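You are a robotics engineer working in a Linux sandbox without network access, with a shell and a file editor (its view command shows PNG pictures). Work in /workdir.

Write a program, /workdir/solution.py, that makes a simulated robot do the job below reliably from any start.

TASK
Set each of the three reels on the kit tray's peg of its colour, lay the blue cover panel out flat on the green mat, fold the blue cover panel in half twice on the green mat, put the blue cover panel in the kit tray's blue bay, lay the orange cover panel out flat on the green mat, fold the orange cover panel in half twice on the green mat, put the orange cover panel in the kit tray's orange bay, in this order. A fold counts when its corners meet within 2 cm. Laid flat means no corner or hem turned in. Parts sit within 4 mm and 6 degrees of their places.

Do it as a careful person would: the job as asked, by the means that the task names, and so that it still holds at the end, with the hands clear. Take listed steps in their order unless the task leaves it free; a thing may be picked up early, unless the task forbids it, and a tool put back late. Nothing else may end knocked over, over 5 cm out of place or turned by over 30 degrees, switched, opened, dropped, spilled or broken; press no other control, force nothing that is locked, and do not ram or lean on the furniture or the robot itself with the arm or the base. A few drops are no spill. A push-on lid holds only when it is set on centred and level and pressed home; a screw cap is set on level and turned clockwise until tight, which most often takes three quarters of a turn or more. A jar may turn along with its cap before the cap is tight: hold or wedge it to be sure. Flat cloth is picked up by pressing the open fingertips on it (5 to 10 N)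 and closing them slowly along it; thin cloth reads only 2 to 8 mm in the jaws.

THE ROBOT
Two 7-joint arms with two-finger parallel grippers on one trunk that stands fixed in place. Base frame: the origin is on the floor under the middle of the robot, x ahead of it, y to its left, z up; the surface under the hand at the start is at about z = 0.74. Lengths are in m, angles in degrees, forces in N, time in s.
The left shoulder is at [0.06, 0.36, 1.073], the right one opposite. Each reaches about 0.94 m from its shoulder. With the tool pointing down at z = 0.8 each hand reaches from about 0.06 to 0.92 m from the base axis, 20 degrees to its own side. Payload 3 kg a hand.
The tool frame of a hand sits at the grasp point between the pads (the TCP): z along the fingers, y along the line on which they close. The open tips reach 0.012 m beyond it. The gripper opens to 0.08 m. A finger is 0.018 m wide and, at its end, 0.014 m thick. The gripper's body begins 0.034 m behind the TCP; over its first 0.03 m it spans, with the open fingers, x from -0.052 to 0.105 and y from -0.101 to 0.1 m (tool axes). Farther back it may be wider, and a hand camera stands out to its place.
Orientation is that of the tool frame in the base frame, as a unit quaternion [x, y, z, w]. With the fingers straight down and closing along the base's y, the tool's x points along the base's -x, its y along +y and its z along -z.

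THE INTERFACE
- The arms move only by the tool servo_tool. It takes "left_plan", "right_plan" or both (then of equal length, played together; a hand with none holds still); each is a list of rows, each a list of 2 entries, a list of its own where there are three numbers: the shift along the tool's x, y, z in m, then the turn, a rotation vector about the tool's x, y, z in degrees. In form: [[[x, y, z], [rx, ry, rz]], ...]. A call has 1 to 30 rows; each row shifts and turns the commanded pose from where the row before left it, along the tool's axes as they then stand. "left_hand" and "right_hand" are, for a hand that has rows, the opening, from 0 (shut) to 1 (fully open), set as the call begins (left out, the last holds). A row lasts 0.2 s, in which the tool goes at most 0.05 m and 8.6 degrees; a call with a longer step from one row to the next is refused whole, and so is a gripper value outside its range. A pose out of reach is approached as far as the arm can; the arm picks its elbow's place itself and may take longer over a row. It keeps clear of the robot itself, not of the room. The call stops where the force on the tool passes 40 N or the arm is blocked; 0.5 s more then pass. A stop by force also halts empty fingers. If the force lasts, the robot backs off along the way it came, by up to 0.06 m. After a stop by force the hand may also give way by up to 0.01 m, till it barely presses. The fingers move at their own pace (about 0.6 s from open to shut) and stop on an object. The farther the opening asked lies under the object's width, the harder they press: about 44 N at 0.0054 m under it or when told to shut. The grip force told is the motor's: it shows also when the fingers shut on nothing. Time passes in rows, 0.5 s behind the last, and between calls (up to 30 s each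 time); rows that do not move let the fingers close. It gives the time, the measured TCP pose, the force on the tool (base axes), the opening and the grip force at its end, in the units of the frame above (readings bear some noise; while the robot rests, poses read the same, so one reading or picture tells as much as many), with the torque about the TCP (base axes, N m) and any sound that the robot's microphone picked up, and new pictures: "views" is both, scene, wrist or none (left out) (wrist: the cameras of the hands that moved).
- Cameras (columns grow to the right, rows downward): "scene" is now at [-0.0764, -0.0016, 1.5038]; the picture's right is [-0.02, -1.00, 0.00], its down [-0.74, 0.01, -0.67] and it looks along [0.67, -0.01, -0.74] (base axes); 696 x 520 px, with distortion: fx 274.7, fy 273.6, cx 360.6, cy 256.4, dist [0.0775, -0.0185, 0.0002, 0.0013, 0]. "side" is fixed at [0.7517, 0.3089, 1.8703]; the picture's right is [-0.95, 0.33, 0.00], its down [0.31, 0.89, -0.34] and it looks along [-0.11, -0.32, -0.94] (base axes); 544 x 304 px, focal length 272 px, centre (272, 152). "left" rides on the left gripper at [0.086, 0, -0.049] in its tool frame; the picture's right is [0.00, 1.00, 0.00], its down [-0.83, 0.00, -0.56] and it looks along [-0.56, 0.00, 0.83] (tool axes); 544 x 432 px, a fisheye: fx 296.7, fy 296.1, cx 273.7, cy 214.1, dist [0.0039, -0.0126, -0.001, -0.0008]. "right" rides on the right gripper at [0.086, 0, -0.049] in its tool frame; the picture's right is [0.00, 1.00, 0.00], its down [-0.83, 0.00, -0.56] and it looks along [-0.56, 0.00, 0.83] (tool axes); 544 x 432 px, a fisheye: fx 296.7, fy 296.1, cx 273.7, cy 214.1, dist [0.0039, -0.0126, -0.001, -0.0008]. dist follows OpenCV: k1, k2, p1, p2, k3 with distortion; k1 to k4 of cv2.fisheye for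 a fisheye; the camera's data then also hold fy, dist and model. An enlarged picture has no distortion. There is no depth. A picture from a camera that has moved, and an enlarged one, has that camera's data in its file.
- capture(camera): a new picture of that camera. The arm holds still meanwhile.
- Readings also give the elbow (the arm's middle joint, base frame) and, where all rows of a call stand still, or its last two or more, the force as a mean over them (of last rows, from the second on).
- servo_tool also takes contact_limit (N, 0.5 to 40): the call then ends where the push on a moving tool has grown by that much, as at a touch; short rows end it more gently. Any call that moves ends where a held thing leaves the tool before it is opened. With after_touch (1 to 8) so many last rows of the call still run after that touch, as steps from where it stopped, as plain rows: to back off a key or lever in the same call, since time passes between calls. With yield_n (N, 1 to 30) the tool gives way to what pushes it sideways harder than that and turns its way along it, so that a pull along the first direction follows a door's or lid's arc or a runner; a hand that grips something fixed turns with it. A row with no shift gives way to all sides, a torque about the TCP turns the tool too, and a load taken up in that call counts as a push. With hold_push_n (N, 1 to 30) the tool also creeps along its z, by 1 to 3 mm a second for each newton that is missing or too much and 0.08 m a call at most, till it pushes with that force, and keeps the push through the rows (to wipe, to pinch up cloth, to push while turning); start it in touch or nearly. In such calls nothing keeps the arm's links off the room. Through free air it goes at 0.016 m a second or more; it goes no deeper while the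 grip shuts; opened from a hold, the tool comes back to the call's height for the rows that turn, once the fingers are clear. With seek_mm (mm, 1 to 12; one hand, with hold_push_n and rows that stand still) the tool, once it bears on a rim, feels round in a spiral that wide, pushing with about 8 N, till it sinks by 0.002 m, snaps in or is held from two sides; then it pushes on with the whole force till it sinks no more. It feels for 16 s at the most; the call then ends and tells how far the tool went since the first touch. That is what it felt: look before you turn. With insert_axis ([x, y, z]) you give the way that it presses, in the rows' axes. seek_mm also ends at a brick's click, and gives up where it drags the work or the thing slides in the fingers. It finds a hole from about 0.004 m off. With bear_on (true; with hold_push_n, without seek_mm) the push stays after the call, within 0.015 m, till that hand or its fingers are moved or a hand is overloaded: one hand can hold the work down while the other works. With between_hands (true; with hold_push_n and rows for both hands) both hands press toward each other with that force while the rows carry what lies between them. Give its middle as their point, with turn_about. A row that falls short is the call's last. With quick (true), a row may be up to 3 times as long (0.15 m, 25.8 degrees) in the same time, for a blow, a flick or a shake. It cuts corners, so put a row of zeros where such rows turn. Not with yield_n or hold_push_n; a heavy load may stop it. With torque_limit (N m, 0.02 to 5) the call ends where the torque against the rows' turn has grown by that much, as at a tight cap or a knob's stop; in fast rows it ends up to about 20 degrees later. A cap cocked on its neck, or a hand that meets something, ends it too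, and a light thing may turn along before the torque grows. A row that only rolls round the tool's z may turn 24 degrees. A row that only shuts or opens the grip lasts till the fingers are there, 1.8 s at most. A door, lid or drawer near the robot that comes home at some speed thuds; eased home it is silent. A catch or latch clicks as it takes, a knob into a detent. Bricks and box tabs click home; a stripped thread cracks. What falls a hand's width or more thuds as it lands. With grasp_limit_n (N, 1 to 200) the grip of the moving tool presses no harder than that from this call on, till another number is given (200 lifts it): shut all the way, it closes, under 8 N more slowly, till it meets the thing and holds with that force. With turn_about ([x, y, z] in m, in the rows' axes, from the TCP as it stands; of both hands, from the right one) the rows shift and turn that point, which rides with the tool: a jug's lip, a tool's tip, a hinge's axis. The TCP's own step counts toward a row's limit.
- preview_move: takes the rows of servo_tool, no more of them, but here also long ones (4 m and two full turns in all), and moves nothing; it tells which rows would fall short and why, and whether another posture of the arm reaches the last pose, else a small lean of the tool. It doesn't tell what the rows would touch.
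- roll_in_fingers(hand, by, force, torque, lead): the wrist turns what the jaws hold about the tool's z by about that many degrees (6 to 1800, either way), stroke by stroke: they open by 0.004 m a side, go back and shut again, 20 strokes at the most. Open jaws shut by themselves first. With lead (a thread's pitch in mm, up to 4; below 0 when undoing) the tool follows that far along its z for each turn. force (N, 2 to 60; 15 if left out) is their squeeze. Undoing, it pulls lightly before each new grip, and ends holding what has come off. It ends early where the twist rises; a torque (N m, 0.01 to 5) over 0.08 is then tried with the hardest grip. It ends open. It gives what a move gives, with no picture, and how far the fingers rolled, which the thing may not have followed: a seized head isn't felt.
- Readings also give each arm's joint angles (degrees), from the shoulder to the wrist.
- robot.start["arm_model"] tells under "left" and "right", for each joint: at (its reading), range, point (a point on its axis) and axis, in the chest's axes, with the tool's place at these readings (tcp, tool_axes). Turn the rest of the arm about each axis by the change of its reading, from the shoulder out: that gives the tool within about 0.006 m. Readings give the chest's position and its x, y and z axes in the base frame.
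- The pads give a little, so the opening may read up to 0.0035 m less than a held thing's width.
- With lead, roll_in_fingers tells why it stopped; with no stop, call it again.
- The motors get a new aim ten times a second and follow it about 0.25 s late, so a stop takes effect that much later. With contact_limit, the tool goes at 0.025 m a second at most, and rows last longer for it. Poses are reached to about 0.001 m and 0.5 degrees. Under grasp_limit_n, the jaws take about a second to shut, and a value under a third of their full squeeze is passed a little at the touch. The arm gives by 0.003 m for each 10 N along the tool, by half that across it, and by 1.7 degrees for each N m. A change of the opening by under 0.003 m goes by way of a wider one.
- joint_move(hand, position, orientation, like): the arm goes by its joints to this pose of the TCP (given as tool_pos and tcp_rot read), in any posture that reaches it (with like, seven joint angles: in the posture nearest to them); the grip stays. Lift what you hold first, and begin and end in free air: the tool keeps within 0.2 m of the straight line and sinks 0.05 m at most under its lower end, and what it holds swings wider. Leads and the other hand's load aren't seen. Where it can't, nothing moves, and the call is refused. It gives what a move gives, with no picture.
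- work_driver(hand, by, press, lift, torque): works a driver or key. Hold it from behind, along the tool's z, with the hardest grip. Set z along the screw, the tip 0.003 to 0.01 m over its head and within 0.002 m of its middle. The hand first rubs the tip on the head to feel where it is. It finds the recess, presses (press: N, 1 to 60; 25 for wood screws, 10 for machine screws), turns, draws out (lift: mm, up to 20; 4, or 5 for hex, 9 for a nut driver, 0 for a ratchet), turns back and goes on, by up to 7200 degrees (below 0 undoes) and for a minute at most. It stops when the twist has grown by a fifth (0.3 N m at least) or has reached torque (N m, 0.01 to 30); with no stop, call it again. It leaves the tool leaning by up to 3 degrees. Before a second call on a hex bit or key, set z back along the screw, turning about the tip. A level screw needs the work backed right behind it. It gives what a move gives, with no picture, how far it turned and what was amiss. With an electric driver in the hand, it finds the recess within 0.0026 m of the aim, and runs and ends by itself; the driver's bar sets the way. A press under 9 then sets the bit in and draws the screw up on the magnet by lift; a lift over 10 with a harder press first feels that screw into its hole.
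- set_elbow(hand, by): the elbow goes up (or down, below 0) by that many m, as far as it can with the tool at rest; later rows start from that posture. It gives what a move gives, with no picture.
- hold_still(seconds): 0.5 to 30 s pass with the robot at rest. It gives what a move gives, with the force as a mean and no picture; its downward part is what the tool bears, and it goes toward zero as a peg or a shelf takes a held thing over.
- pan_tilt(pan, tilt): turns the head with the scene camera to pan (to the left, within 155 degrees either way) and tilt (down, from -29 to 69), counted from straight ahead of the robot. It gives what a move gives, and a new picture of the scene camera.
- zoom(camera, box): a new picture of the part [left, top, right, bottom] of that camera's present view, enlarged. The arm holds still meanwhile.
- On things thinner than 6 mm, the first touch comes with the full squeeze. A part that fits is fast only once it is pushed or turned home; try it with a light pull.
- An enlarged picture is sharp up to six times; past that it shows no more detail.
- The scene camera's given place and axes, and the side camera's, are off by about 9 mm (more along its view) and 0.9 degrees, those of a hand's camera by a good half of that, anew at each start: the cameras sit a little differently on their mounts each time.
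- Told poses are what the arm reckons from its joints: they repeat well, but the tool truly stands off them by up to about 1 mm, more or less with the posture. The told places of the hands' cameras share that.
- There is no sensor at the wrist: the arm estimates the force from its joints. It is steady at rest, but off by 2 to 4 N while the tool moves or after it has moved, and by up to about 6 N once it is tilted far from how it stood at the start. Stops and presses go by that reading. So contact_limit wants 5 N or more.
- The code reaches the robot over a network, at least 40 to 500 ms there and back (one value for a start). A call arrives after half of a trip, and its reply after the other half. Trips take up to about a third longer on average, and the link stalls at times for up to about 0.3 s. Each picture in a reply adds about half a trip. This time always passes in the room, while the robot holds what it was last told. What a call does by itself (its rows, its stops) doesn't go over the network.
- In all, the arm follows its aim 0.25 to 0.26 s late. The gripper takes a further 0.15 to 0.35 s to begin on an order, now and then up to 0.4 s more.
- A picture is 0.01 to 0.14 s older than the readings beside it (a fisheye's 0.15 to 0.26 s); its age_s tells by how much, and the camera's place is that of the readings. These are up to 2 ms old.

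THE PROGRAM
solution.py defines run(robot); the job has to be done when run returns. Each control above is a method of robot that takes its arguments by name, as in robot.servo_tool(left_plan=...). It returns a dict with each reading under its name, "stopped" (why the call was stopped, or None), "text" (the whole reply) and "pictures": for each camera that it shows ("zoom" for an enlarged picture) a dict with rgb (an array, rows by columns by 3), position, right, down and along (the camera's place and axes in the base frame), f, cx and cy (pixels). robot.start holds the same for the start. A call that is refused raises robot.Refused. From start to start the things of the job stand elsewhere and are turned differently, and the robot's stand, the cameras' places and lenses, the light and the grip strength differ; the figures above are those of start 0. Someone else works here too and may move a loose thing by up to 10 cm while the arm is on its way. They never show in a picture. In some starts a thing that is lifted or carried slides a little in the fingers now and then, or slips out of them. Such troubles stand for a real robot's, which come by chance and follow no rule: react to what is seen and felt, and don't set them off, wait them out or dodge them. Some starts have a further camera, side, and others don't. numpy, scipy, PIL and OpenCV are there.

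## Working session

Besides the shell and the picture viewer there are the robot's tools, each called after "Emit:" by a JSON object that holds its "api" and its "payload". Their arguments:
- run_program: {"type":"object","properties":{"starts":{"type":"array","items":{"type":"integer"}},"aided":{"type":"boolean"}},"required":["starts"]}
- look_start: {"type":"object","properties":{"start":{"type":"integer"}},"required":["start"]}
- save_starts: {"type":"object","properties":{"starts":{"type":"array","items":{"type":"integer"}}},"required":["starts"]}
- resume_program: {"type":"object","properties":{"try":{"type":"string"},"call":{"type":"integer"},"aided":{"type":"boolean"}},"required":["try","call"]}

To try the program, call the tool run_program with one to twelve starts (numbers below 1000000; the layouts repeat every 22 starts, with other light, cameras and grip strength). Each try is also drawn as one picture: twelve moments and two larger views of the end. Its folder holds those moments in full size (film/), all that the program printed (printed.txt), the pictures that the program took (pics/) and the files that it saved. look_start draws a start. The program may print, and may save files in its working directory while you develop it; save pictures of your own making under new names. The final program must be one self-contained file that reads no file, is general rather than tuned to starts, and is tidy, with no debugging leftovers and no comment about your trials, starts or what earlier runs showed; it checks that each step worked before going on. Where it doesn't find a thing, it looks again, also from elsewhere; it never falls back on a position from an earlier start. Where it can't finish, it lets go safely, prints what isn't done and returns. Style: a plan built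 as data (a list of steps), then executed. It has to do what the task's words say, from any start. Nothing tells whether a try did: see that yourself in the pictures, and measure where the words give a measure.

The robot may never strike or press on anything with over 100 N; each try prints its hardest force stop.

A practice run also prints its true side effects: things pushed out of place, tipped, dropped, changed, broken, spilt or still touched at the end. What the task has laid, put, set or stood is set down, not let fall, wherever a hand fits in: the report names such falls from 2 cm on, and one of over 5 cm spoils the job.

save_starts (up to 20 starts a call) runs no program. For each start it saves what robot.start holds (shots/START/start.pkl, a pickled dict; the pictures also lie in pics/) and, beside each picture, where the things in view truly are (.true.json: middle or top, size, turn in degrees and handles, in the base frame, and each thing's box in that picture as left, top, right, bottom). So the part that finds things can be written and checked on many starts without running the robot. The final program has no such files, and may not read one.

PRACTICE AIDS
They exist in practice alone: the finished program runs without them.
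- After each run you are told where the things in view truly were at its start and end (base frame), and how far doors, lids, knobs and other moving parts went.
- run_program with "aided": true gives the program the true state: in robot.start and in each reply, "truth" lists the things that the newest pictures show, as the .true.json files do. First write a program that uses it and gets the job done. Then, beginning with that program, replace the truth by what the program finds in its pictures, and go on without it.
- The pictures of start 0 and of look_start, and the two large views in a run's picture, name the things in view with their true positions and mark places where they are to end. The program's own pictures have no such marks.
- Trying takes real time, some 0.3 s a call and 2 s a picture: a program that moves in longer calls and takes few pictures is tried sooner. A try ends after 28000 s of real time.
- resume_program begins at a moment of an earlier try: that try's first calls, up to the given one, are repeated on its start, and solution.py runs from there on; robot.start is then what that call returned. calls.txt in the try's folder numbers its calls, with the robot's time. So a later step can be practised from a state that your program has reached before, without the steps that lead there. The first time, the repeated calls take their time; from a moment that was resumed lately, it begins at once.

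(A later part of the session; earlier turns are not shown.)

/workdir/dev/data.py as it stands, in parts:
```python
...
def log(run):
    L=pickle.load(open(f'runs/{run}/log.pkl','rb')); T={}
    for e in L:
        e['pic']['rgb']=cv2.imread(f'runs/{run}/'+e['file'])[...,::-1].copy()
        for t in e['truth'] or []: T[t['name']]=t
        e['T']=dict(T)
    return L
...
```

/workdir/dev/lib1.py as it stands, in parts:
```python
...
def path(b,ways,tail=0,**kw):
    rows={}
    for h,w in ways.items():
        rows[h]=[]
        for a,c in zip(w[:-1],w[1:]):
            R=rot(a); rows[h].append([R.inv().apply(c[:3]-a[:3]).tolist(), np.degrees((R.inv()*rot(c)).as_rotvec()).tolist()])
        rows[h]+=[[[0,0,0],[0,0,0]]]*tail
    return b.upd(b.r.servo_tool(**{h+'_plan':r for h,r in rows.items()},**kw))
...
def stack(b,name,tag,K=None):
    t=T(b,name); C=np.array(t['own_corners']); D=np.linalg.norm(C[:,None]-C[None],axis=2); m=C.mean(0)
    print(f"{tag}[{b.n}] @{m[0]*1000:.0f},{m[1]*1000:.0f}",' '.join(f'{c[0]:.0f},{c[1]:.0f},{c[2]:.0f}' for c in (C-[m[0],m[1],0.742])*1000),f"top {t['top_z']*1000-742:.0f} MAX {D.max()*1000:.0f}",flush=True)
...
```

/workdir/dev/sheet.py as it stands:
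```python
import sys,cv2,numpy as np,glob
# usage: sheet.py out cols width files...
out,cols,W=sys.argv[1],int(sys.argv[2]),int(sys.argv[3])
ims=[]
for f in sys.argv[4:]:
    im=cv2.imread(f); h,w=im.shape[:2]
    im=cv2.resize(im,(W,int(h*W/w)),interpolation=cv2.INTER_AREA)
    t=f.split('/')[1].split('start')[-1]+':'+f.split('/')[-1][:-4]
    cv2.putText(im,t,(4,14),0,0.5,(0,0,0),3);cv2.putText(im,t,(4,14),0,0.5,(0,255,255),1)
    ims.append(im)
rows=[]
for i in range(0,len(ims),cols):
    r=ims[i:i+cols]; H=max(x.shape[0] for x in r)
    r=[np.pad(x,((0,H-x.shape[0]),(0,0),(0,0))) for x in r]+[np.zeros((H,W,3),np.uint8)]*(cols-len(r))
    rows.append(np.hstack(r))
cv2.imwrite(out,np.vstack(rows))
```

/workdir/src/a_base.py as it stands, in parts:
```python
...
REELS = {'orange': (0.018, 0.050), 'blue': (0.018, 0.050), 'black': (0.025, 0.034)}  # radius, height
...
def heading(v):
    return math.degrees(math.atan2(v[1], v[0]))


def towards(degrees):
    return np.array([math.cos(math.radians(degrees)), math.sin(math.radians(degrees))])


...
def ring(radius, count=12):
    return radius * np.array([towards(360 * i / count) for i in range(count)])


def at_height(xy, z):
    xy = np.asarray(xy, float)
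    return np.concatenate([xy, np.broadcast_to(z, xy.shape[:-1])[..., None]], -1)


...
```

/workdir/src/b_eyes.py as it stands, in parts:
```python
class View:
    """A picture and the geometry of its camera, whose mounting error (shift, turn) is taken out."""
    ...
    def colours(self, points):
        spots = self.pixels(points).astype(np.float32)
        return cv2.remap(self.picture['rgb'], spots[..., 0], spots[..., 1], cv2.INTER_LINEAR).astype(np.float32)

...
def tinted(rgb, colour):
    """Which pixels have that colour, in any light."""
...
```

```bash
cd /workdir && for s in 1 9 2; do echo "--- $s"; cut -c1-210 runs/045_start$s/trace.txt | awk '!/STOP/ || c++<4' | head -75; done
```

```text
--- 1
[10 t12 w22] == find the mat True
[17 t23 w40] take orange r:43,144,42 y86 r0.56 F2 w35.3
[25 t35 w63] mounted orange
[25 t35 w63] == set reel 1 of 3 on its peg True
[32 t45 w78] take black r:247,-18,26 y48 r0.66 F-0 w48.6
[41 t56 w103] mounted black
[41 t56 w103] == set reel 2 of 3 on its peg True
[48 t66 w120] take blue r:339,20,39 y79 r0.76 F-2 w34.7
[56 t77 w150] mounted blue
[56 t77 w150] == set reel 3 of 3 on its peg True
[69 t94 w189] tray 138,-369 -100 goal 135,-365 -100 {'name': 'kit tray', 'centre': [0.576, -0.501, 0.775], 'size': [0.236, 0.412, 0.07], 'yaw': -100.0, 'tilt': 0, 'foot_top_z': [0.74, 0.81]}
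[69 t94 w189] == make room on the mat True
[70 t94 w191] see orange @158,344 yaw 12.6 size 294,347 area 0.984 diag 432,443 | F open 1.0 336,207,-2 252,537,-2 -23,476,1 61,146,0 top3
[74 t102 w202] press l:254,375,11 y12 r0.65 F5 w80.1
[77 t108 w228] slide True to 280,385 -13
[78 t108 w231] see orange @278,383 yaw 0.7 size 294,346 area 0.986 diag 432,444 | F open 1.0 426,212,-2 413,553,-2 131,550,-1 144,209,-2 top0
[79 t108 w232] see blue @-84,331 yaw 3.0 size 293,350 area 0.996 diag 435,432 | F open 1.0 -215,501,-37 -209,161,-24 62,165,0 47,506,-1 top1
[83 t115 w247] press r:38,297,12 y183 r0.67 F4 w80.1
[86 t121 w263] slide True to -15,315 -3
[87 t121 w265] see blue @-18,322 yaw -2.3 size 297,349 area 0.998 diag 435,449 | F open 1.0 -157,495,-2 -161,155,0 121,144,0 124,485,-1 top1
[94 t132 w295] press l:-4,170,13 y-92 r0.50 F3 w80.1
[95 t133 w300] STOP ['slide', 'bring', 'lay_flat'] stopped in row 3 (left hand): the force on the tool passed its limit at 40 N (the readings are from after the 
[97 t136 w307] slide True to 0,0 2
[98 t136 w308] see blue @-18,319 yaw -2.4 size 297,348 area 0.998 diag 435,449 | F open 1.0 -157,494,-2 -160,153,0 121,142,0 125,483,-1 top1
[103 t143 w327] press l:-4,169,13 y-92 r0.50 F5 w80.1
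[104 t144 w332] STOP ['slide', 'bring', 'lay_flat'] stopped in row 3 (left hand): the force on the tool passed its limit at 40 N (the readings are from after the 
[106 t147 w337] slide True to 0,0 2
[107 t147 w339] see blue @-17,318 yaw -2.5 size 297,348 area 0.997 diag 435,449 | F open 1.0 -156,492,-2 -160,151,0 121,139,0 125,481,-1 top1
[112 t155 w359] press l:-3,166,13 y-93 r0.50 F4 w80.1
[113 t156 w363] STOP ['slide', 'bring', 'lay_flat'] stopped in row 2 (left hand): the force on the tool passed its limit at 40 N (the readings are from after the 
[115 t159 w368] slide True to 0,0 3
[116 t159 w370] see blue @-17,316 yaw -2.4 size 296,348 area 0.997 diag 435,449 | F open 1.0 -156,491,-2 -159,150,0 122,138,0 126,480,-1 top1
[120 t165 w386] press l:-2,166,13 y-93 r0.50 F5 w80.1
[121 t166 w392] STOP ['slide', 'bring', 'lay_flat'] stopped in row 2 (left hand): the force on the tool passed its limit at 40 N (the readings are from after the 
[123 t169 w398] slide True to 0,0 2
[124 t169 w400] see blue @-16,316 yaw -2.7 size 297,349 area 0.997 diag 434,449 | F open 1.0 -155,490,-2 -159,150,0 122,137,0 126,478,-1 top1
[128 t175 w417] press l:-3,164,13 y-92 r0.50 F5 w79.8
[131 t180 w435] slide True to 0,0 3
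[132 t180 w437] see blue @-14,308 yaw -2.9 size 296,347 area 0.995 diag 434,448 | F open 1.0 -151,484,-2 -158,144,0 123,129,0 130,470,-1 top1
[136 t186 w457] press l:-1,158,13 y-93 r0.51 F4 w80.1
[139 t191 w475] slide True to 0,0 3
[140 t191 w477] see blue @-11,294 yaw -3.2 size 297,348 area 0.997 diag 435,449 | F open 1.0 -147,471,-2 -156,130,0 124,114,0 134,455,0 top2
[145 t198 w503] press l:2,143,13 y-93 r0.52 F6 w80.1
[148 t202 w513] slide True to 0,-0 3
[149 t202 w514] see orange @278,383 yaw 0.7 size 289,346 area 0.972 diag 432,444 | F open 1.0 426,212,-2 413,553,-2 131,550,-1 144,209,-2 top0
[150 t202 w516] see blue @-10,292 yaw -3.6 size 297,348 area 0.998 diag 434,449 | F open 1.0 -146,469,-2 -156,128,0 124,112,0 135,453,0 top2
[155 t210 w535] press l:2,141,13 y-93 r0.52 F6 w80.1
[158 t214 w546] slide True to 0,0 4
[159 t214 w548] see blue @-8,284 yaw -3.9 size 297,348 area 0.998 diag 435,448 | F open 1.0 -143,462,-2 -155,121,0 125,102,0 138,443,1 top3
[163 t221 w563] press l:2,132,13 y-94 r0.53 F3 w80.1
[166 t225 w575] slide True to 0,0 4
[167 t225 w576] see blue @-7,279 yaw -4.2 size 297,348 area 0.998 diag 434,450 | F open 1.0 -141,458,-2 -154,117,0 126,97,0 139,438,0 top3
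[171 t231 w590] press l:2,127,13 y-94 r0.53 F6 w80.1
[174 t236 w600] slide True to 0,0 4
[175 t236 w602] see blue @-7,277 yaw -4.0 size 297,348 area 0.998 diag 435,449 | F open 1.0 -141,456,-2 -154,115,0 126,96,0 140,437,0 top3
[179 t242 w609] press l:4,126,13 y-94 r0.53 F4 w80.1
[182 t246 w617] slide True to 0,0 4
[183 t246 w618] see blue @-5,274 yaw -4.2 size 297,349 area 0.999 diag 435,449 | F open 1.0 -139,453,-2 -153,112,0 127,92,0 141,433,1 top3
[188 t254 w629] press l:4,123,13 y-94 r0.54 F5 w80.1
[191 t258 w637] slide True to 0,0 4
[192 t258 w638] see blue @-4,270 yaw -4.5 size 298,349 area 0.997 diag 434,449 | F open 1.0 -138,450,-2 -152,109,0 127,88,0 142,429,1 top3
[196 t265 w648] press l:4,119,13 y-94 r0.54 F4 w80.1
[199 t269 w657] slide True to 0,0 4
[200 t269 w659] see blue @-3,265 yaw -4.4 size 297,348 area 0.998 diag 434,449 | F open 1.0 -136,445,-2 -151,104,0 128,83,0 144,424,0 top3
[204 t275 w669] press l:6,114,13 y-94 r0.54 F4 w80.1
[207 t280 w682] slide True to 0,0 4
[208 t280 w683] see blue @-1,252 yaw -4.6 size 297,348 area 0.998 diag 434,449 | F open 1.0 -134,432,-2 -149,91,0 130,70,0 146,411,0 top3
[212 t286 w694] press l:-3,102,13 y-94 r0.55 F4 w80.1
[215 t295 w719] slide True to 0,0 5
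[216 t295 w720] see orange @278,383 yaw 0.7 size 295,346 area 0.985 diag 432,444 | F open 1.0 426,212,-2 413,553,-2 131,550,-1 144,209,-2 top0
[217 t295 w721] see blue @3,5 yaw -0.2 size 300,350 area 1.011 diag 438,449 | F open 1.0 -144,175,0 -135,-166,0 144,-168,0 137,174,2 top3
[218 t295 w722] see blue @2,4 yaw -0.3 size 298,349 area 1.004 diag 438,450 | F open 1.0 -144,175,0 -135,-166,0 144,-168,0 137,174,2 top3
[218 t295 w722] == lay the blue panel out flat on the mat True
[219 t295 w723] see orange @278,383 yaw 0.7 size 294,346 area 0.986 diag 432,444 | F open 1.0 426,212,-2 413,553,-2 131,550,-1 144,209,-2 top0
[220 t295 w725] see blue @2,4 yaw 0.0 size 298,351 area 1.011 diag 438,448 | F open 1.0 -144,175,0 -135,-166,0 144,-168,0 137,174,2 top3
--- 9
[10 t15 w22] == find the mat True
[17 t29 w41] take blue r:41,2,41 y53 r0.60 F-0 w35.4
[27 t45 w68] mounted blue
[27 t45 w68] == set reel 1 of 3 on its peg True
[35 t59 w85] take black r:275,3,21 y209 r0.80 F0 w49.7
[44 t75 w108] take black r:209,-19,25 y44 r0.73 F2 w48.3
[52 t89 w142] mounted black
[52 t89 w142] == set reel 2 of 3 on its peg True
[60 t102 w162] take orange l:209,148,36 y-197 r0.67 F1 w35.0
[70 t120 w193] take orange r:112,120,42 y42 r0.73 F2 w35.0
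[78 t135 w229] mounted orange
[78 t135 w229] == set reel 3 of 3 on its peg True
[91 t158 w283] tray 167,-393 -112 goal 159,-382 -108 {'name': 'kit tray', 'centre': [0.655, -0.376, 0.775], 'size': [0.236, 0.412, 0.07], 'yaw': -112.0, 'tilt': 0, 'foot_top_z': [0.74, 0.81]}
[91 t158 w283] == make room on the mat True
[92 t158 w286] see orange @202,345 yaw -19.6 size 293,348 area 0.986 diag 431,445 | F open 1.0 280,133,-2 387,457,-2 121,551,-1 19,225,-1 top3
[96 t167 w298] press l:273,394,11 y-20 r0.71 F4 w79.6
[99 t173 w322] slide True to 280,385 20
[100 t173 w324] see orange @280,384 yaw 0.0 size 294,347 area 0.989 diag 433,444 | F open 1.0 424,211,-2 417,552,-2 135,552,-1 145,212,-2 top2
[101 t173 w326] see blue @-75,360 yaw -6.1 size 295,350 area 1.001 diag 440,450 | F open 1.0 -199,546,-2 -214,207,-32 49,172,2 80,512,-1 top2
[106 t184 w341] press l:38,287,11 y-6 r0.47 F3 w79.6
[109 t190 w360] slide True to -15,315 6
[110 t190 w362] see blue @-15,318 yaw -1.1 size 296,348 area 0.995 diag 435,447 | F open 1.0 -157,490,-2 -155,149,0 126,143,0 125,483,-1 top1
[114 t198 w376] press l:-8,168,13 y-91 r0.46 F4 w79.6
[115 t200 w386] STOP ['slide', 'bring', 'lay_flat'] stopped in row 3 (left hand): the force on the tool passed its limit at 40 N (the readings are from after the 
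[117 t203 w394] slide True to 0,-0 1
[118 t203 w397] see blue @-16,316 yaw -1.0 size 295,347 area 0.993 diag 434,448 | F open 1.0 -158,486,-2 -155,146,0 127,140,0 123,481,-1 top1
[122 t211 w417] press l:-8,166,13 y-91 r0.46 F7 w79.6
[123 t213 w429] STOP ['slide', 'bring', 'lay_flat'] stopped in row 4 (left hand): the force on the tool passed its limit at 40 N (the readings are from after the 
[125 t217 w440] slide True to 0,-0 1
[126 t217 w443] see blue @-16,307 yaw -0.4 size 295,348 area 0.994 diag 435,448 | F open 1.0 -160,477,-2 -153,136,0 127,133,0 122,474,-1 top2
[130 t225 w463] press l:-7,157,13 y-90 r0.46 F6 w79.6
[133 t235 w517] slide True to 0,-0 0
[134 t235 w520] see blue @2,3 yaw -0.4 size 297,349 area 1.006 diag 437,449 | F open 1.0 -144,174,0 -136,-168,0 144,-170,0 137,172,2 top3
[135 t235 w522] see blue @1,2 yaw -0.3 size 297,349 area 1.003 diag 438,449 | F open 1.0 -144,174,0 -136,-168,0 144,-170,0 137,172,2 top3
[135 t235 w522] == lay the blue panel out flat on the mat True
[136 t235 w524] see orange @280,384 yaw 0.0 size 294,347 area 0.989 diag 433,444 | F open 1.0 424,211,-2 417,552,-2 135,552,-1 145,212,-2 top2
[137 t235 w525] see blue @2,3 yaw -0.4 size 297,349 area 1.006 diag 437,449 | F open 1.0 -144,174,0 -136,-168,0 144,-170,0 137,172,2 top3
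[138 t235 w528] see blue @1,2 yaw -0.3 size 297,349 area 1.003 diag 438,449 | F open 1.0 -144,174,0 -136,-168,0 144,-170,0 137,172,2 top3
[145 t252 w556] press l:-104,4,14 y-0 r0.47 F8 w54.3 r:124,5,15 y180 r0.67 F7 w55.0
[147 t258 w582] pinch TROUBLE the fingers did not get hold of the cloth
[155 t270 w609] see orange @280,384 yaw 0.0 size 294,347 area 0.989 diag 433,444 | F open 1.0 424,211,-2 417,552,-2 135,552,-1 145,212,-2 top2
[156 t270 w610] see blue @-0,-0 yaw -0.7 size 305,306 area 0.875 diag 406,413 | F open 0.9 -143,149,0 -141,-146,0 140,-152,0 139,145,1 top26
[162 t283 w631] press r:0,-0,14 y90 r0.57 F15 w79.8
[165 t288 w639] slide True to 0,0 1
[166 t288 w641] see blue @-0,-1 yaw -0.8 size 305,304 area 0.864 diag 403,411 | F open 0.88 -143,146,0 -142,-144,0 140,-152,0 138,143,2 top30
[170 t296 w653] press r:1,-1,14 y89 r0.57 F8 w79.8
[173 t306 w682] slide True to 0,0 -89
[174 t306 w684] see blue @-18,15 yaw -19.5 size 311,276 area 0.642 diag 329,381 | F open 0.66 -136,153,0 -162,-31,0 81,-158,2 139,96,2 top44
[180 t318 w705] press l:23,-21,13 y-19 r0.58 F15 w79.8
[183 t328 w731] slide True to 0,0 -70
[184 t328 w733] see blue @-24,-21 yaw 44.5 size 280,284 area 0.542 diag 358,311 | F open 0.58 -30,173,0 -166,-24,0 -51,-184,0 140,-52,5 top47
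[188 t336 w746] press r:19,21,14 y45 r0.60 F8 w80.0
[191 t344 w763] slide True to 0,0 -44
[192 t344 w765] see blue @-23,9 yaw 29.5 size 289,270 area 0.467 diag 327,276 | F open 0.49 -24,169,0 -106,70,0 -111,-150,0 140,-50,2 top42
[196 t352 w780] press l:23,-12,13 y-61 r0.58 F8 w80.0
[199 t361 w804] slide True to 0,0 60
[200 t361 w806] see blue @-13,-12 yaw -38.6 size 244,306 area 0.494 diag 304,325 | F open 0.52 -24,169,3 -108,68,0 -90,-149,0 153,46,1 top41
[204 t369 w821] press r:20,14,14 y51 r0.60 F7 w80.0
[207 t377 w838] slide True to 0,0 39
[208 t377 w839] see blue @-7,25 yaw -45.9 size 256,276 area 0.478 diag 282,328 | F open 0.5 -34,169,0 -129,34,0 -21,-159,0 151,56,1 top34
[212 t385 w853] press l:7,-18,14 y-46 r0.57 F7 w79.8
[215 t393 w871] slide True to 0,0 46
[216 t393 w872] see blue @9,25 yaw -40.5 size 280,253 area 0.500 diag 282,344 | F open 0.53 -34,169,1 -131,35,0 44,-165,3 149,59,2 top37
[220 t401 w881] press l:-8,-26,13 y-130 r0.56 F3 w79.8
[223 t410 w898] slide True to 0,0 -50
[224 t410 w900] see orange @280,384 yaw -0.1 size 294,347 area 0.989 diag 433,444 | F open 1.0 424,211,-2 417,552,-2 135,552,-1 145,212,-2 top2
[225 t410 w901] see blue @-21,-12 yaw -39.3 size 241,326 area 0.511 diag 310,339 | F open 0.55 -34,169,0 -126,67,0 -95,-164,2 149,57,2 top34
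[229 t418 w913] press r:26,15,14 y51 r0.60 F6 w80.0
[232 t427 w931] slide True to 0,0 39
[233 t427 w932] see blue @-12,37 yaw -53.3 size 262,295 area 0.488 diag 250,336 | F open 0.52 -18,168,2 -126,67,0 -33,-167,3 116,119,1 top43
[237 t436 w944] press l:12,-45,13 y-53 r0.59 F6 w79.8
[240 t444 w973] slide True to 0,0 53
[241 t444 w974] see blue @22,30 yaw -26.6 size 275,270 area 0.521 diag 280,349 | F open 0.54 -18,168,2 -126,-16,0 112,-154,0 117,120,1 top42
[245 t453 w985] press r:-5,-2,14 y63 r0.57 F5 w79.8
[248 t462 w1012] slide True to 0,0 -63
--- 2
[10 t11 w20] == find the mat True
[17 t22 w36] take black r:84,-119,28 y63 r0.56 F-1 w48.4
[18 t24 w38] STOP ['mount_reel', 'set_reel', 'carry_out'] stopped in row 8 (right hand): the held thing left the tool; the commanded pose is now the measured one
[18 t24 w38] mount_reel TROUBLE a move was stopped in row 8 (right hand): the held thing left the tool; the commanded pose is now the measured one
[26 t34 w52] take black r:76,-114,28 y64 r0.55 F0 w48.0
[34 t47 w77] mounted black
[34 t47 w77] == set reel 1 of 3 on its peg True
[41 t56 w92] take blue r:79,-12,41 y72 r0.62 F0 w35.5
[49 t68 w121] mounted blue
[49 t68 w121] == set reel 2 of 3 on its peg True
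[56 t77 w136] take orange r:267,-78,39 y73 r0.73 F2 w35.1
[64 t88 w164] mounted orange
[64 t88 w164] == set reel 3 of 3 on its peg True
[66 t90 w168] == make room on the mat True
[67 t90 w169] see orange @175,320 yaw 9.9 size 295,347 area 0.989 diag 432,444 | F open 1.0 348,175,-2 281,509,-2 3,461,0 71,127,0 top3
[71 t96 w181] press l:268,366,11 y10 r0.65 F4 w80.0
[74 t103 w203] slide True to 280,385 -10
[75 t103 w204] see orange @280,384 yaw 0.2 size 295,346 area 0.992 diag 433,444 | F open 1.0 427,212,-2 417,554,-2 135,553,-1 145,212,-2 top0
[76 t103 w206] see blue @-62,344 yaw 6.3 size 292,346 area 0.895 diag 437,386 | F open 1.0 -221,498,-47 -204,160,-7 76,186,2 33,525,-1 top2
[81 t112 w224] press l:25,292,11 y6 r0.40 F6 w80.0
[84 t116 w237] slide True to -15,315 -6
[85 t116 w239] see blue @-40,313 yaw 2.0 size 295,347 area 0.982 diag 434,428 | F open 1.0 -184,488,-2 -177,148,-2 104,148,0 98,486,-1 top4
[90 t124 w257] press l:-14,164,13 y-88 r0.39 F5 w80.0
[91 t125 w262] STOP ['slide', 'bring', 'lay_flat'] stopped in row 4 (left hand): the force on the tool passed its limit at 40 N (the readings are from after the 
[93 t128 w269] slide True to 0,0 -2
[94 t128 w271] see blue @-38,309 yaw 1.5 size 293,348 area 0.984 diag 434,431 | F open 1.0 -181,485,-2 -175,143,-2 105,141,0 101,481,-1 top1
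[98 t134 w286] press l:-13,159,13 y-88 r0.39 F4 w80.0
[99 t135 w291] STOP ['slide', 'bring', 'lay_flat'] stopped in row 2 (left hand): the force on the tool passed its limit at 40 N (the readings are from after the 
[101 t138 w296] slide True to 0,0 -2
[102 t138 w298] see blue @-38,308 yaw 1.0 size 292,347 area 0.986 diag 434,434 | F open 1.0 -180,483,-2 -174,141,-2 105,138,0 102,478,-1 top2
[106 t144 w314] press l:-14,159,13 y-89 r0.39 F5 w80.0
[107 t145 w320] STOP ['slide', 'bring', 'lay_flat'] stopped in row 3 (left hand): the force on the tool passed its limit at 40 N (the readings are from after the 
[109 t148 w325] slide True to 0,0 -1
[110 t148 w326] see blue @-37,305 yaw 0.8 size 291,346 area 0.986 diag 434,435 | F open 1.0 -180,480,-2 -174,138,-2 105,136,0 102,476,-1 top2
[114 t154 w338] press l:-14,155,13 y-90 r0.39 F5 w80.0
[117 t158 w348] slide True to 0,0 -1
[118 t158 w349] see blue @-37,305 yaw 0.6 size 291,347 area 0.988 diag 434,437 | F open 1.0 -180,479,-2 -174,138,-2 105,135,0 102,475,-1 top2
[124 t167 w375] press l:-15,156,13 y-90 r0.39 F23 w80.0
[127 t171 w387] slide True to 0,0 -1
[128 t171 w389] see blue @-37,304 yaw 0.2 size 292,348 area 0.988 diag 433,439 | F open 1.0 -179,478,-2 -173,136,-2 105,133,0 103,473,-1 top2
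[132 t178 w407] press l:-16,154,13 y-90 r0.39 F6 w80.0
[135 t182 w421] slide True to 0,0 -0
[136 t182 w423] see blue @-36,303 yaw 0.1 size 292,348 area 0.989 diag 434,440 | F open 1.0 -179,476,-2 -173,134,-2 106,131,0 103,471,-1 top2
[140 t188 w444] press l:-16,153,13 y-90 r0.39 F6 w80.0
[143 t192 w458] slide True to 0,0 -0
[144 t192 w460] see orange @280,384 yaw 0.3 size 295,347 area 0.993 diag 434,444 | F open 1.0 427,212,-2 417,554,-2 135,553,-1 145,212,-2 top0
[145 t192 w462] see blue @-36,302 yaw 0.0 size 292,348 area 0.989 diag 433,440 | F open 1.0 -178,476,-2 -173,134,-2 106,131,0 103,471,-1 top2
[149 t198 w481] press l:-16,152,13 y-90 r0.39 F7 w80.0
[152 t202 w496] slide True to 0,0 0
[153 t202 w497] see blue @-35,299 yaw -0.7 size 294,348 area 0.989 diag 433,445 | F open 1.0 -177,472,-2 -172,131,-2 106,126,0 105,466,-1 top2
[157 t209 w513] press l:-16,150,13 y-91 r0.39 F8 w80.0
[160 t213 w520] slide True to 0,0 1
[161 t213 w522] see blue @-35,299 yaw -0.9 size 295,348 area 0.990 diag 433,446 | F open 1.0 -177,472,-2 -172,130,-2 106,126,0 105,466,-1 top2
[165 t219 w534] press l:-17,149,13 y-91 r0.39 F4 w80.0
[168 t223 w543] slide True to 0,0 1
[169 t223 w544] see blue @-35,300 yaw -1.0 size 295,347 area 0.990 diag 433,446 | F open 1.0 -177,472,-2 -172,130,-2 106,126,0 105,466,-1 top2
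[173 t229 w559] press l:-17,149,13 y-91 r0.39 F3 w80.0
[176 t233 w569] slide True to 0,0 1
[177 t233 w571] see blue @-35,300 yaw -1.0 size 295,347 area 0.990 diag 433,446 | F open 1.0 -177,472,-2 -172,130,-2 106,126,0 105,466,-1 top2
[183 t241 w590] press l:-17,150,13 y-91 r0.39 F4 w80.0
[186 t245 w599] slide True to 0,0 1
[187 t245 w601] see blue @-35,298 yaw -1.0 size 296,347 area 0.989 diag 433,446 | F open 1.0 -177,471,-2 -172,130,-2 107,125,0 105,465,-1 top2
[193 t255 w615] press l:-17,149,13 y-91 r0.39 F19 w80.0
[196 t258 w622] slide True to 0,0 1
[197 t258 w623] see blue @-35,298 yaw -1.0 size 296,346 area 0.989 diag 433,446 | F open 1.0 -177,471,-2 -172,130,-2 107,125,0 105,465,-1 top2
[203 t269 w641] press l:-17,149,13 y-91 r0.39 F2 w80.0
[206 t273 w649] slide True to 0,0 1
[207 t273 w650] see blue @-34,298 yaw -0.8 size 295,348 area 0.990 diag 433,445 | F open 1.0 -177,470,-2 -172,129,-2 107,125,0 105,465,-1 top2
[211 t280 w659] press l:-18,148,13 y-91 r0.39 F4 w80.0
[214 t284 w665] slide True to 0,0 1
[215 t284 w667] see orange @280,384 yaw 0.4 size 294,347 area 0.993 diag 433,444 | F open 1.0 427,212,-2 417,554,-2 135,553,-1 145,212,-2 top0
[216 t284 w668] see blue @-35,297 yaw -0.9 size 295,347 area 0.989 diag 433,446 | F open 1.0 -176,469,-2 -171,127,-1 107,123,0 105,464,-1 top2
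[222 t294 w688] press l:-17,148,14 y-91 r0.39 F-0 w80.0
[225 t298 w694] slide True to 0,0 1
[226 t298 w696] see blue @-34,296 yaw -0.8 size 295,347 area 0.989 diag 433,445 | F open 1.0 -177,468,-2 -171,127,-1 107,123,0 105,463,-1 top2
```

```bash
cd /workdir && sed -n '88,97p;128,131p' runs/045_start1/calls.txt | cut -c1-330; echo; sed -n '141,150p' runs/045_start9/calls.txt | cut -c1-330; grep -n -i "pinch" runs/045_start1/trace.txt; grep -n "def fold1" -A32 dev/lib1.py | head -80; grep -n "def pinch" -A22 dev/lib1.py
```

```text
88 123.0 s servo_tool
89 124.2 s servo_tool
90 126.0 s set_elbow
91 127.0 s servo_tool
92 129.0 s servo_tool
93 130.4 s servo_tool
94 131.8 s servo_tool
95 132.8 s servo_tool
96 133.9 s servo_tool
97 135.7 s servo_tool
128 175.4 s servo_tool
129 176.6 s servo_tool
130 177.7 s servo_tool
131 179.7 s servo_tool

141 245.5 s servo_tool
142 246.9 s set_elbow
143 248.2 s servo_tool
144 250.5 s servo_tool
145 252.2 s servo_tool
146 256.6 s servo_tool
147 258.5 s servo_tool
148 259.8 s servo_tool
149 261.0 s servo_tool
150 263.3 s servo_tool
88:[229 t312 w755] pinch TROUBLE the fingers did not get hold of the cloth
119:def fold1(b,mat,sg,PT=8,shift=0.0,name='blue cover panel'):
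120-    """sg: side (+1 left) on which the open edge ends; left near, right far"""
121-    C=corners(b,name); C=C[np.argsort(C[:,0])]; N=C[:2].mean(0); F=C[2:].mean(0); e=unit(F-N); a=ang(e); n=np.array([-e[1],e[0]])
122-    R=F-0.018*e+sg*shift*n; L=N+0.018*e+sg*shift*n; d=np.linalg.norm(L-R)/2; z=0.7553+lean(PT)
123-    b.move(left=[P(L+[-0.03,0.1],0.87,a,-PT)],right=[P(R+[0.03,-0.1],0.87,a+180,-PT)])
124-    pinch(b,dict(left=P(L,z,a,-PT),right=P(R,z,a+180,-PT)))
125-    way=[(0,0.80),(0,0.915),(-0.10,0.92),(-0.06,0.885),(0.06,0.77),(0.075,0.76)]
126-    b.move(left=[P(mat+[-d,-sg*y],z,0,-PT) for y,z in way],right=[P(mat+[d,-sg*y],z,180,-PT) for y,z in way],step=0.025)
127-    b.still(BOTH,1,left_hand=0.3,right_hand=0.3)
128-    b.rel(BOTH,[0,-sg*0.04,0.005],step=0.015)
129-    b.rel(BOTH,[0,0,0.04])
130-    park(b,mat)
131-def fold2(b,mat,sg,PS=15,line=0.003,bulge=0.0065,name='blue cover panel',w=0.055):
132-    C=np.array(T(b,name)['own_corners']); C=C[np.argsort(C[:,0])]
133-    A=C[:2,:2].mean(0); B=C[2:,:2].mean(0); M=(A+B)/2; u=unit(B-A); n=np.array([-u[1],u[0]])*sg; a=ang(u)
134-    K=corners(b,name); bot=K[[1,2]]
135-    out=((bot-M)@n).mean(); print('bottom sticks out',round(2*out,4))
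136-    off=0.009*np.cos(np.radians(PS))-0.012*np.sin(np.radians(PS))
137-    S=M+n*(out+bulge-line-off); Q=M-n*0.150; hs,hq=('left','right') if sg>0 else ('right','left')
138-    yaw=dict(left=-90,right=90); pit={hs:-PS,hq:-8}; pos={hs:S,hq:Q}
139-    b.move(**{h:[P(pos[h]+[0,0.04*SIDE[h]],0.87,a+yaw[h],pit[h])] for h in BOTH})
140-    pinch(b,{hs:P(S,0.7553+lean(PS),a+yaw[hs],-PS),hq:P(Q,0.756+lean(8),a+yaw[hq],-8)},w=w,mid=lambda:b.zoom(hs,[150,240,394,432]))
141-    c=(S+Q)/2; d=np.linalg.norm(S-Q)/2
142-    way=[(0,0.80),(0,0.885),(-0.08,0.89),(-0.05,0.86),(0.05,0.772),(0.065,0.762)]
143-    mv=lambda way: b.move(**{h:[P(c+[-x,d*SIDE[h]],z,yaw[h],pit[h]) for x,z in way] for h in BOTH},step=0.025)
144-    mv(way[:2]); b.cap(hs); b.truth(name,'lifted')
145-    mv(way[2:])
146-    b.still(BOTH,1,left_hand=0.3,right_hand=0.3)
147-    b.rel(BOTH,[-0.04,0,0.005],step=0.015)
148-    b.rel(BOTH,[0,0,0.04])
149-    park(b,mat)
150-def prefix(b,mat):
151-    O=np.array(T(b,'orange cover panel')['centre'][:2]); C=corners(b)
--
162:def fold1(b,mat,sg=1,PT=8,shift=0.002,name='blue cover panel',cy=0.0):
163-    C=corners(b,name); C=C[np.argsort(C[:,0])]; N=C[:2].mean(0); F=C[2:].mean(0); e=unit(F-N); a=ang(e); n=np.array([-e[1],e[0]])
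164-    R=F-0.006*e+sg*shift*n; L=N+0.024*e+sg*shift*n; d=np.linalg.norm(L-R)/2; z=0.7553+lean(PT)
165-    b.move(left=[P(L+[-0.03,0.1],0.87,a,-PT)],right=[P(R+[0.03,-0.1],0.87,a+180,-PT)])
166-    pinch(b,dict(left=P(L,z,a,-PT),right=P(R,z,a+180,-PT)))
167-    way=[(0,0.80),(0,0.915),(-0.14,0.92),(-0.10,0.885),(0.03,0.78),(0.07,0.765)]
168-    b.move(left=[P(mat+[-d+0.008,cy-sg*y],z,0,-PT) for y,z in way],right=[P(mat+[d+0.008,cy-sg*y],z,180,-PT) for y,z in way],step=0.025)
169-    letgo(b,BOTH)
170-    park(b,mat)
171-def scoop(b,G,depth=0.046,gap=0.009,roll=1.7,stage=0.009,z=0.7544,end=0.0):
172-    """G: hand -> (edge point, inward normal, yaw, pitch)"""
173-    H=list(G); w=depth+gap
174-    def q(h,x,r=roll):
175-        edge,n,yaw,pitch=G[h]; sgn=np.sign(rot(P([0,0],0,yaw)).as_matrix()[:2,1]@n)
176-        return P(edge+n*(depth-x/2),z+lean(pitch)+(w/2+0.007)*np.sin(np.radians(roll)),yaw,pitch,-sgn*r)
177-    seat(b,{h:q(h,w) for h in H},w); log=[fmt(b,H)]
178-    xs=np.linspace(w,0,int(round(w/stage))+1)
179-    for x0,x in zip(xs[:-1],xs[1:]):
180-        r=path(b,{h:[q(h,x0),q(h,x)] for h in H},tail=1,**hands(H,max(x,end))); log.append(fmt(b,H))
181-        if r['stopped'] and x>0: sink(b,{h:0.002 for h in H},n=3)
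182-    b.still(H,2,**hands(H,end)); log.append(fmt(b,H))
183-    print('SCOOP',*log,f'[{b.n}]',flush=True)
184-def pat(b,h,p,yaw,z,w=0.0):
185-    b.move(**{h:[P(p,0.80,yaw)]},**hands([h],w)); b.move(**{h:[P(p,z+0.004,yaw),P(p,z,yaw)]},step=0.008,tail=2); b.rel([h],[0,0,0.04])
186-def R2(a): return Rot.from_euler('z',a,degrees=True).as_matrix()[:2,:2]
187-def seat(b,poses,w,pre=0.0023,f=8):
188-    H=list(poses)
189-    b.move(**{h:[up(q,0.05),up(q,0.02)] for h,q in poses.items()},**hands(H,w))
190-    elbows(b,H)
191-    b.move(**{h:[up(q,0.007),up(q,0.002)] for h,q in poses.items()})
192-    sink(b,{h:b.q(h)[2]-q[2]+pre+(f-8)*0.0003 for h,q in poses.items()})
193-    for i in range(2):
194-        if all(f-2.5<=b.fz(h)<=f+3 for h in H): break
--
245:def fold1(b,mat,an=0.002,af=0.002,PT=8,name=BLUE,over=0.028):
246-    C=corners(b,name); C=C[np.argsort(C[:,0])]; N=C[:2].mean(0); F=C[2:].mean(0); e=unit(F-N); n=np.array([-e[1],e[0]])
247-    R=F-0.006*e+af*n; L=N+0.024*e+an*n; d=np.linalg.norm(L-R)/2; z=0.7553+lean(PT); c=(L+R)/2; a=ang(L-R)%360
248-    both(b,[pair(c,d+0.02,a-20,0.87)])
249-    pinch(b,pair(c,d,a,z))
250-    end=mat+[-0.015,0.195+over-0.156]
251-    both(b,[pair(c,d,a,0.80),pair(c,d,a,0.94)]+[pair(c+(end+[0,0.1]-c)*k/6,d,a*(1-k/6),0.945) for k in range(1,7)],step=0.03)
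252-    both(b,[pair(end+[0,y],d,0,z) for y,z in [(0.21,0.92),(0.17,0.885),(0.04,0.78),(0,0.765)]],step=0.025)
253-    letgo(b,BOTH)
254-    both(b,[pair(end,d,0,0.88),pair(end+[0.03,0.05],0.25,90,0.98)])
255-def fold2(b,mat,name=BLUE,table=False,f=8,w=0.055,PT=8,q=0.150):
256-    C=corners(b,name); C=C[np.argsort(C[:,0])]; A=C[:2].mean(0); B=C[2:].mean(0); M=(A+B)/2; u=unit(B-A); n=np.array([-u[1],u[0]]); a=ang(n)
105:def pinch(b,poses,w=0.055,limit=12,mid=None):
106-    H=list(poses); seat(b,poses,w); log=[fmt(b,H)]
107-    if mid:
108-        b.still(H,1,grasp_limit_n=limit,**hands(H,w/2)); log.append(fmt(b,H)); mid()
109-    b.still(H,1,grasp_limit_n=limit,**hands(H,0)); log.append(fmt(b,H))
110-    b.still(H,2,grasp_limit_n=200,**hands(H,0)); log.append(fmt(b,H))
111-    print('PINCH',*log,'elb',*[np.round(b.last[h+'_elbow'][1:],2).tolist() for h in H],f'[{b.n}]',flush=True)
112-def drag(b,h,p,yaw,d,dyaw=0,z=0.7533,force=6,speed=0.1):
113-    b.move(**{h:[P(p,0.83,yaw)],h+'_hand':1.0})
114-    seat(b,{h:P(p,z,yaw)},0.08,0.001)
115-    b.rel([h],[d[0],d[1],0,dyaw], step=speed*0.2, hold_push_n=force)
116-    b.rel([h],[0,0,0.06])
117-def park(b, mat):
118-    b.move(left=[np.r_[b.q('left')[:2],0.88,b.q('left')[3:]],P([mat[0]+0.05,mat[1]+0.33],1.0,-90)], right=[np.r_[b.q('right')[:2],0.88,b.q('right')[3:]],P([mat[0]+0.05,mat[1]-0.3],1.0,90)])
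119-def fold1(b,mat,sg,PT=8,shift=0.0,name='blue cover panel'):
120-    """sg: side (+1 left) on which the open edge ends; left near, right far"""
121-    C=corners(b,name); C=C[np.argsort(C[:,0])]; N=C[:2].mean(0); F=C[2:].mean(0); e=unit(F-N); a=ang(e); n=np.array([-e[1],e[0]])
122-    R=F-0.018*e+sg*shift*n; L=N+0.018*e+sg*shift*n; d=np.linalg.norm(L-R)/2; z=0.7553+lean(PT)
123-    b.move(left=[P(L+[-0.03,0.1],0.87,a,-PT)],right=[P(R+[0.03,-0.1],0.87,a+180,-PT)])
124-    pinch(b,dict(left=P(L,z,a,-PT),right=P(R,z,a+180,-PT)))
125-    way=[(0,0.80),(0,0.915),(-0.10,0.92),(-0.06,0.885),(0.06,0.77),(0.075,0.76)]
126-    b.move(left=[P(mat+[-d,-sg*y],z,0,-PT) for y,z in way],right=[P(mat+[d,-sg*y],z,180,-PT) for y,z in way],step=0.025)
127-    b.still(BOTH,1,left_hand=0.3,right_hand=0.3)
--
236:def pinch(b,poses,w=0.055,f=8):
237-    H=list(poses); seat(b,poses,w,f=f); log=[fmt(b,H)]
238-    b.still(H,1,grasp_limit_n=1.5*f,**hands(H,0)); log.append(fmt(b,H))
239-    b.still(H,2,grasp_limit_n=200,**hands(H,0)); log.append(fmt(b,H))
240-    print('PINCH',*log,f'[{b.n}]',flush=True)
241-def pair(c,d,a,z,PT=8):
242-    """left hand at angle a from centre c, right opposite, cameras outward"""
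243-    e=R2(a)[:,0]; return dict(left=P(c+d*e,z,a-180,-PT),right=P(c-d*e,z,a,-PT))
244-def both(b,ways,**kw): return b.move(left=[w['left'] for w in ways],right=[w['right'] for w in ways],**kw)
245-def fold1(b,mat,an=0.002,af=0.002,PT=8,name=BLUE,over=0.028):
246-    C=corners(b,name); C=C[np.argsort(C[:,0])]; N=C[:2].mean(0); F=C[2:].mean(0); e=unit(F-N); n=np.array([-e[1],e[0]])
247-    R=F-0.006*e+af*n; L=N+0.024*e+an*n; d=np.linalg.norm(L-R)/2; z=0.7553+lean(PT); c=(L+R)/2; a=ang(L-R)%360
248-    both(b,[pair(c,d+0.02,a-20,0.87)])
249-    pinch(b,pair(c,d,a,z))
250-    end=mat+[-0.015,0.195+over-0.156]
251-    both(b,[pair(c,d,a,0.80),pair(c,d,a,0.94)]+[pair(c+(end+[0,0.1]-c)*k/6,d,a*(1-k/6),0.945) for k in range(1,7)],step=0.03)
252-    both(b,[pair(end+[0,y],d,0,z) for y,z in [(0.21,0.92),(0.17,0.885),(0.04,0.78),(0,0.765)]],step=0.025)
253-    letgo(b,BOTH)
254-    both(b,[pair(end,d,0,0.88),pair(end+[0.03,0.05],0.25,90,0.98)])
255-def fold2(b,mat,name=BLUE,table=False,f=8,w=0.055,PT=8,q=0.150):
256-    C=corners(b,name); C=C[np.argsort(C[:,0])]; A=C[:2].mean(0); B=C[2:].mean(0); M=(A+B)/2; u=unit(B-A); n=np.array([-u[1],u[0]]); a=ang(n)
257-    d=(q-0.018)/2; c=M-n*(0.018+d); zt=0.7540+lean(PT)
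258-    both(b,[pair(c,d+0.04,a,0.87)])
```

```bash
cd /workdir && rm -f dev/s.png && python3 dev/sheet.py dev/s.png 3 520 runs/045_start18/my_045_take_reel.png runs/045_start18/my_042_overview.png runs/045_start0/my_055_take_reel.png runs/045_start0/my_064_take_reel.png runs/045_start3/my_027_overview.png runs/045_start0/my_066_overview.png; ls runs/045_start0/*.png | tr '\n' ' '
```

```text
runs/045_start0/film.png runs/045_start0/my_002_calibrate.png runs/045_start0/my_003_calibrate.png runs/045_start0/my_005_calibrate.png runs/045_start0/my_008_calibrate.png runs/045_start0/my_010_calibrate.png runs/045_start0/my_012_overview.png runs/045_start0/my_014_take_reel.png runs/045_start0/my_019_mount_reel.png runs/045_start0/my_025_mount_reel.png runs/045_start0/my_027_overview.png runs/045_start0/my_028_free_spot.png runs/045_start0/my_030_take_reel.png runs/045_start0/my_039_take_reel.png runs/045_start0/my_044_mount_reel.png runs/045_start0/my_050_mount_reel.png runs/045_start0/my_052_overview.png runs/045_start0/my_053_free_spot.png runs/045_start0/my_055_take_reel.png runs/045_start0/my_064_take_reel.png runs/045_start0/my_066_overview.png runs/045_start0/my_067_overview.png runs/045_start0/my_068_overview.png 
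```

View /workdir/dev/s.png

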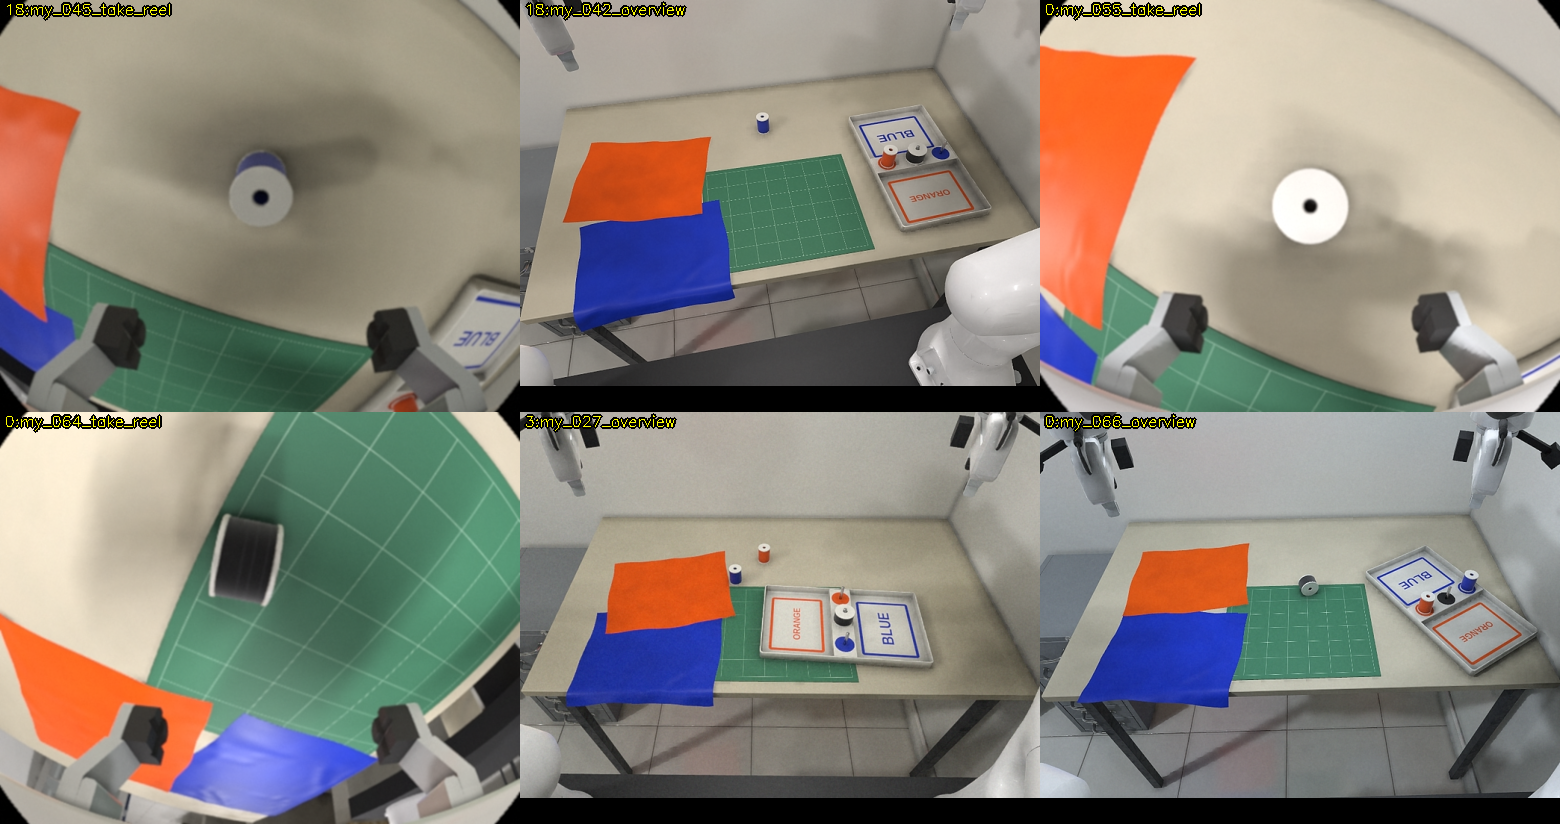

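```bash
cd /workdir && grep -h PINCH runs/042_start*/printed.txt | cut -c1-260 | head -14; cat dev/sol.py dev/data.py; grep -n -i "stop\|pinch\|press" runs/045_start1/trace.txt | tail -32 | head -8 | cut -c1-200
```

```text
PINCH 55.0:9:6.6/54.9:7:6.6 2.0:6:6.6/2.0:6:6.6 1.7:6:6.7/2.0:7:6.6 [36]
PINCH 55.1:7:6.6/54.9:7:6.4 1.8:6:6.6/2.1:9:6.4 1.8:6:6.6/1.8:7:6.4 [33]
PINCH 55.0:6:6.3/55.0:7:6.9 2.0:6:6.2/2.0:5:7.0 2.0:6:6.2/2.0:5:7.0 [33]
PINCH 55.0:7:6.4/55.0:9:6.6 12.0:6:6.4/2.2:6:6.6 8.8:6:6.4/2.2:7:6.6 [34]
PINCH 55.1:6:6.8/55.1:6:6.5 1.9:5:7.1/1.9:4:6.4 1.9:5:7.1/1.9:4:6.4 [33]
PINCH 55.0:7:6.7/55.0:10:6.9 1.8:5:6.5/1.8:7:6.9 1.6:6:6.5/1.6:5:6.9 [33]
PINCH 55.1:7:6.5/55.1:8:5.6 1.9:7:6.4/1.9:6:5.6 1.9:6:6.5/1.9:7:5.7 [35]
PINCH 55.0:7:6.4/55.0:7:6.6 2.1:6:6.4/1.8:6:6.5 1.8:6:6.4/1.8:7:6.5 [35]
PINCH 55.1:9:6.2/54.9:6:6.3 1.8:7:6.3/1.8:3:6.3 1.8:5:6.3/1.8:3:6.3 [34]
PINCH 55.0:9:6.4/55.0:6:6.6 1.9:8:6.5/2.1:6:6.6 1.9:7:6.5/1.9:6:6.6 [35]
PINCH 55.1:9:6.6/55.1:8:6.2 1.9:7:6.7/2.3:8:6.1 1.9:7:6.7/1.9:8:6.1 [35]
PINCH 54.9:7:6.6/54.9:9:7.0 2.1:7:6.7/1.8:8:7.0 1.8:6:6.7/1.8:8:7.0 [34]
import glob as _g
for _f in sorted(_g.glob('/workdir/src/[a-z]_*.py')): exec(compile(open(_f).read(),_f,'exec'))
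np.set_printoptions(precision=1,suppress=True,linewidth=200)
import pickle, cv2, numpy as np, glob, json
def log(run):
    L=pickle.load(open(f'runs/{run}/log.pkl','rb')); T={}
    for e in L:
        e['pic']['rgb']=cv2.imread(f'runs/{run}/'+e['file'])[...,::-1].copy()
        for t in e['truth'] or []: T[t['name']]=t
        e['T']=dict(T)
    return L
RUNS=[f'043_start{s}' for s in (0,1,3,9,12,15,19,20)]
70:[196 t265 w648] press l:4,119,13 y-94 r0.54 F4 w80.1
71:[197 t266 w652] STOP ['slide', 'bring', 'lay_flat'] stopped in row 3 (left hand): the force on the tool passed its limit at 40 N (the readings are from after the 
74:[204 t275 w669] press l:6,114,13 y-94 r0.54 F4 w80.1
75:[205 t276 w676] STOP ['slide', 'bring', 'lay_flat'] stopped in row 4 (left hand): the force on the tool passed its limit at 40 N (the readings are from after the 
78:[212 t286 w694] press l:-3,102,13 y-94 r0.55 F4 w80.1
87:[227 t305 w739] press l:-104,6,15 y0 r0.56 F9 w54.9 r:125,6,15 y180 r0.56 F8 w54.9
88:[229 t312 w755] pinch TROUBLE the fingers did not get hold of the cloth
89:[231 t314 w763] STOP ['recover', 'carry_out', 'run'] stopped in row 1 (left hand): the force on the tool changed by as much as was asked; the commanded pose now li
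```

```bash
cd /workdir && cat > dev/t4.py <<'E'
import sys; sys.path.insert(0,'dev')
from sol import *
from data import *
L=log('045_start18')
e=[e for e in L if e['n']==45][0]
v=View(e['pic'],e['errors']['right'])
xy=np.array([0.789,-0.08]); foot=0.74; colour='blue'; radius,height=REELS[colour]
top=v.colours(at_height(xy+ring(0.66*radius,24)[None],foot+height)); print(top.min(-1).round(), np.percentile(top.max(-1),75))
sight=v.place-(*xy,foot+height); print(sight, np.hypot(*sight[:2])/sight[2])
facing = xy + np.array([0.92 * radius * towards(heading(sight) + a) for a in (-25, 0, 25)])
side = v.colours(np.stack([at_height(facing, foot + share * height) for share in (0.3, 0.45, 0.6)])); print(side.reshape(-1,3), tinted(side,colour))
E
python3 dev/t4.py
```

```text
[[135. 137. 136. 135. 135. 137. 135. 136. 137. 136. 135. 136. 134. 136. 136. 137. 133. 135. 135. 136. 135. 136. 135. 134.]] 147.0
[0.1 0.  0.2] 0.3566020168669851
[[55. 56. 85.]
 [57. 57. 83.]
 [79. 78. 94.]
 [57. 59. 88.]
 [56. 56. 85.]
 [64. 64. 94.]
 [56. 57. 89.]
 [58. 58. 88.]
 [66. 67. 99.]] [[ True False False]
 [False False False]
 [ True False False]]
```

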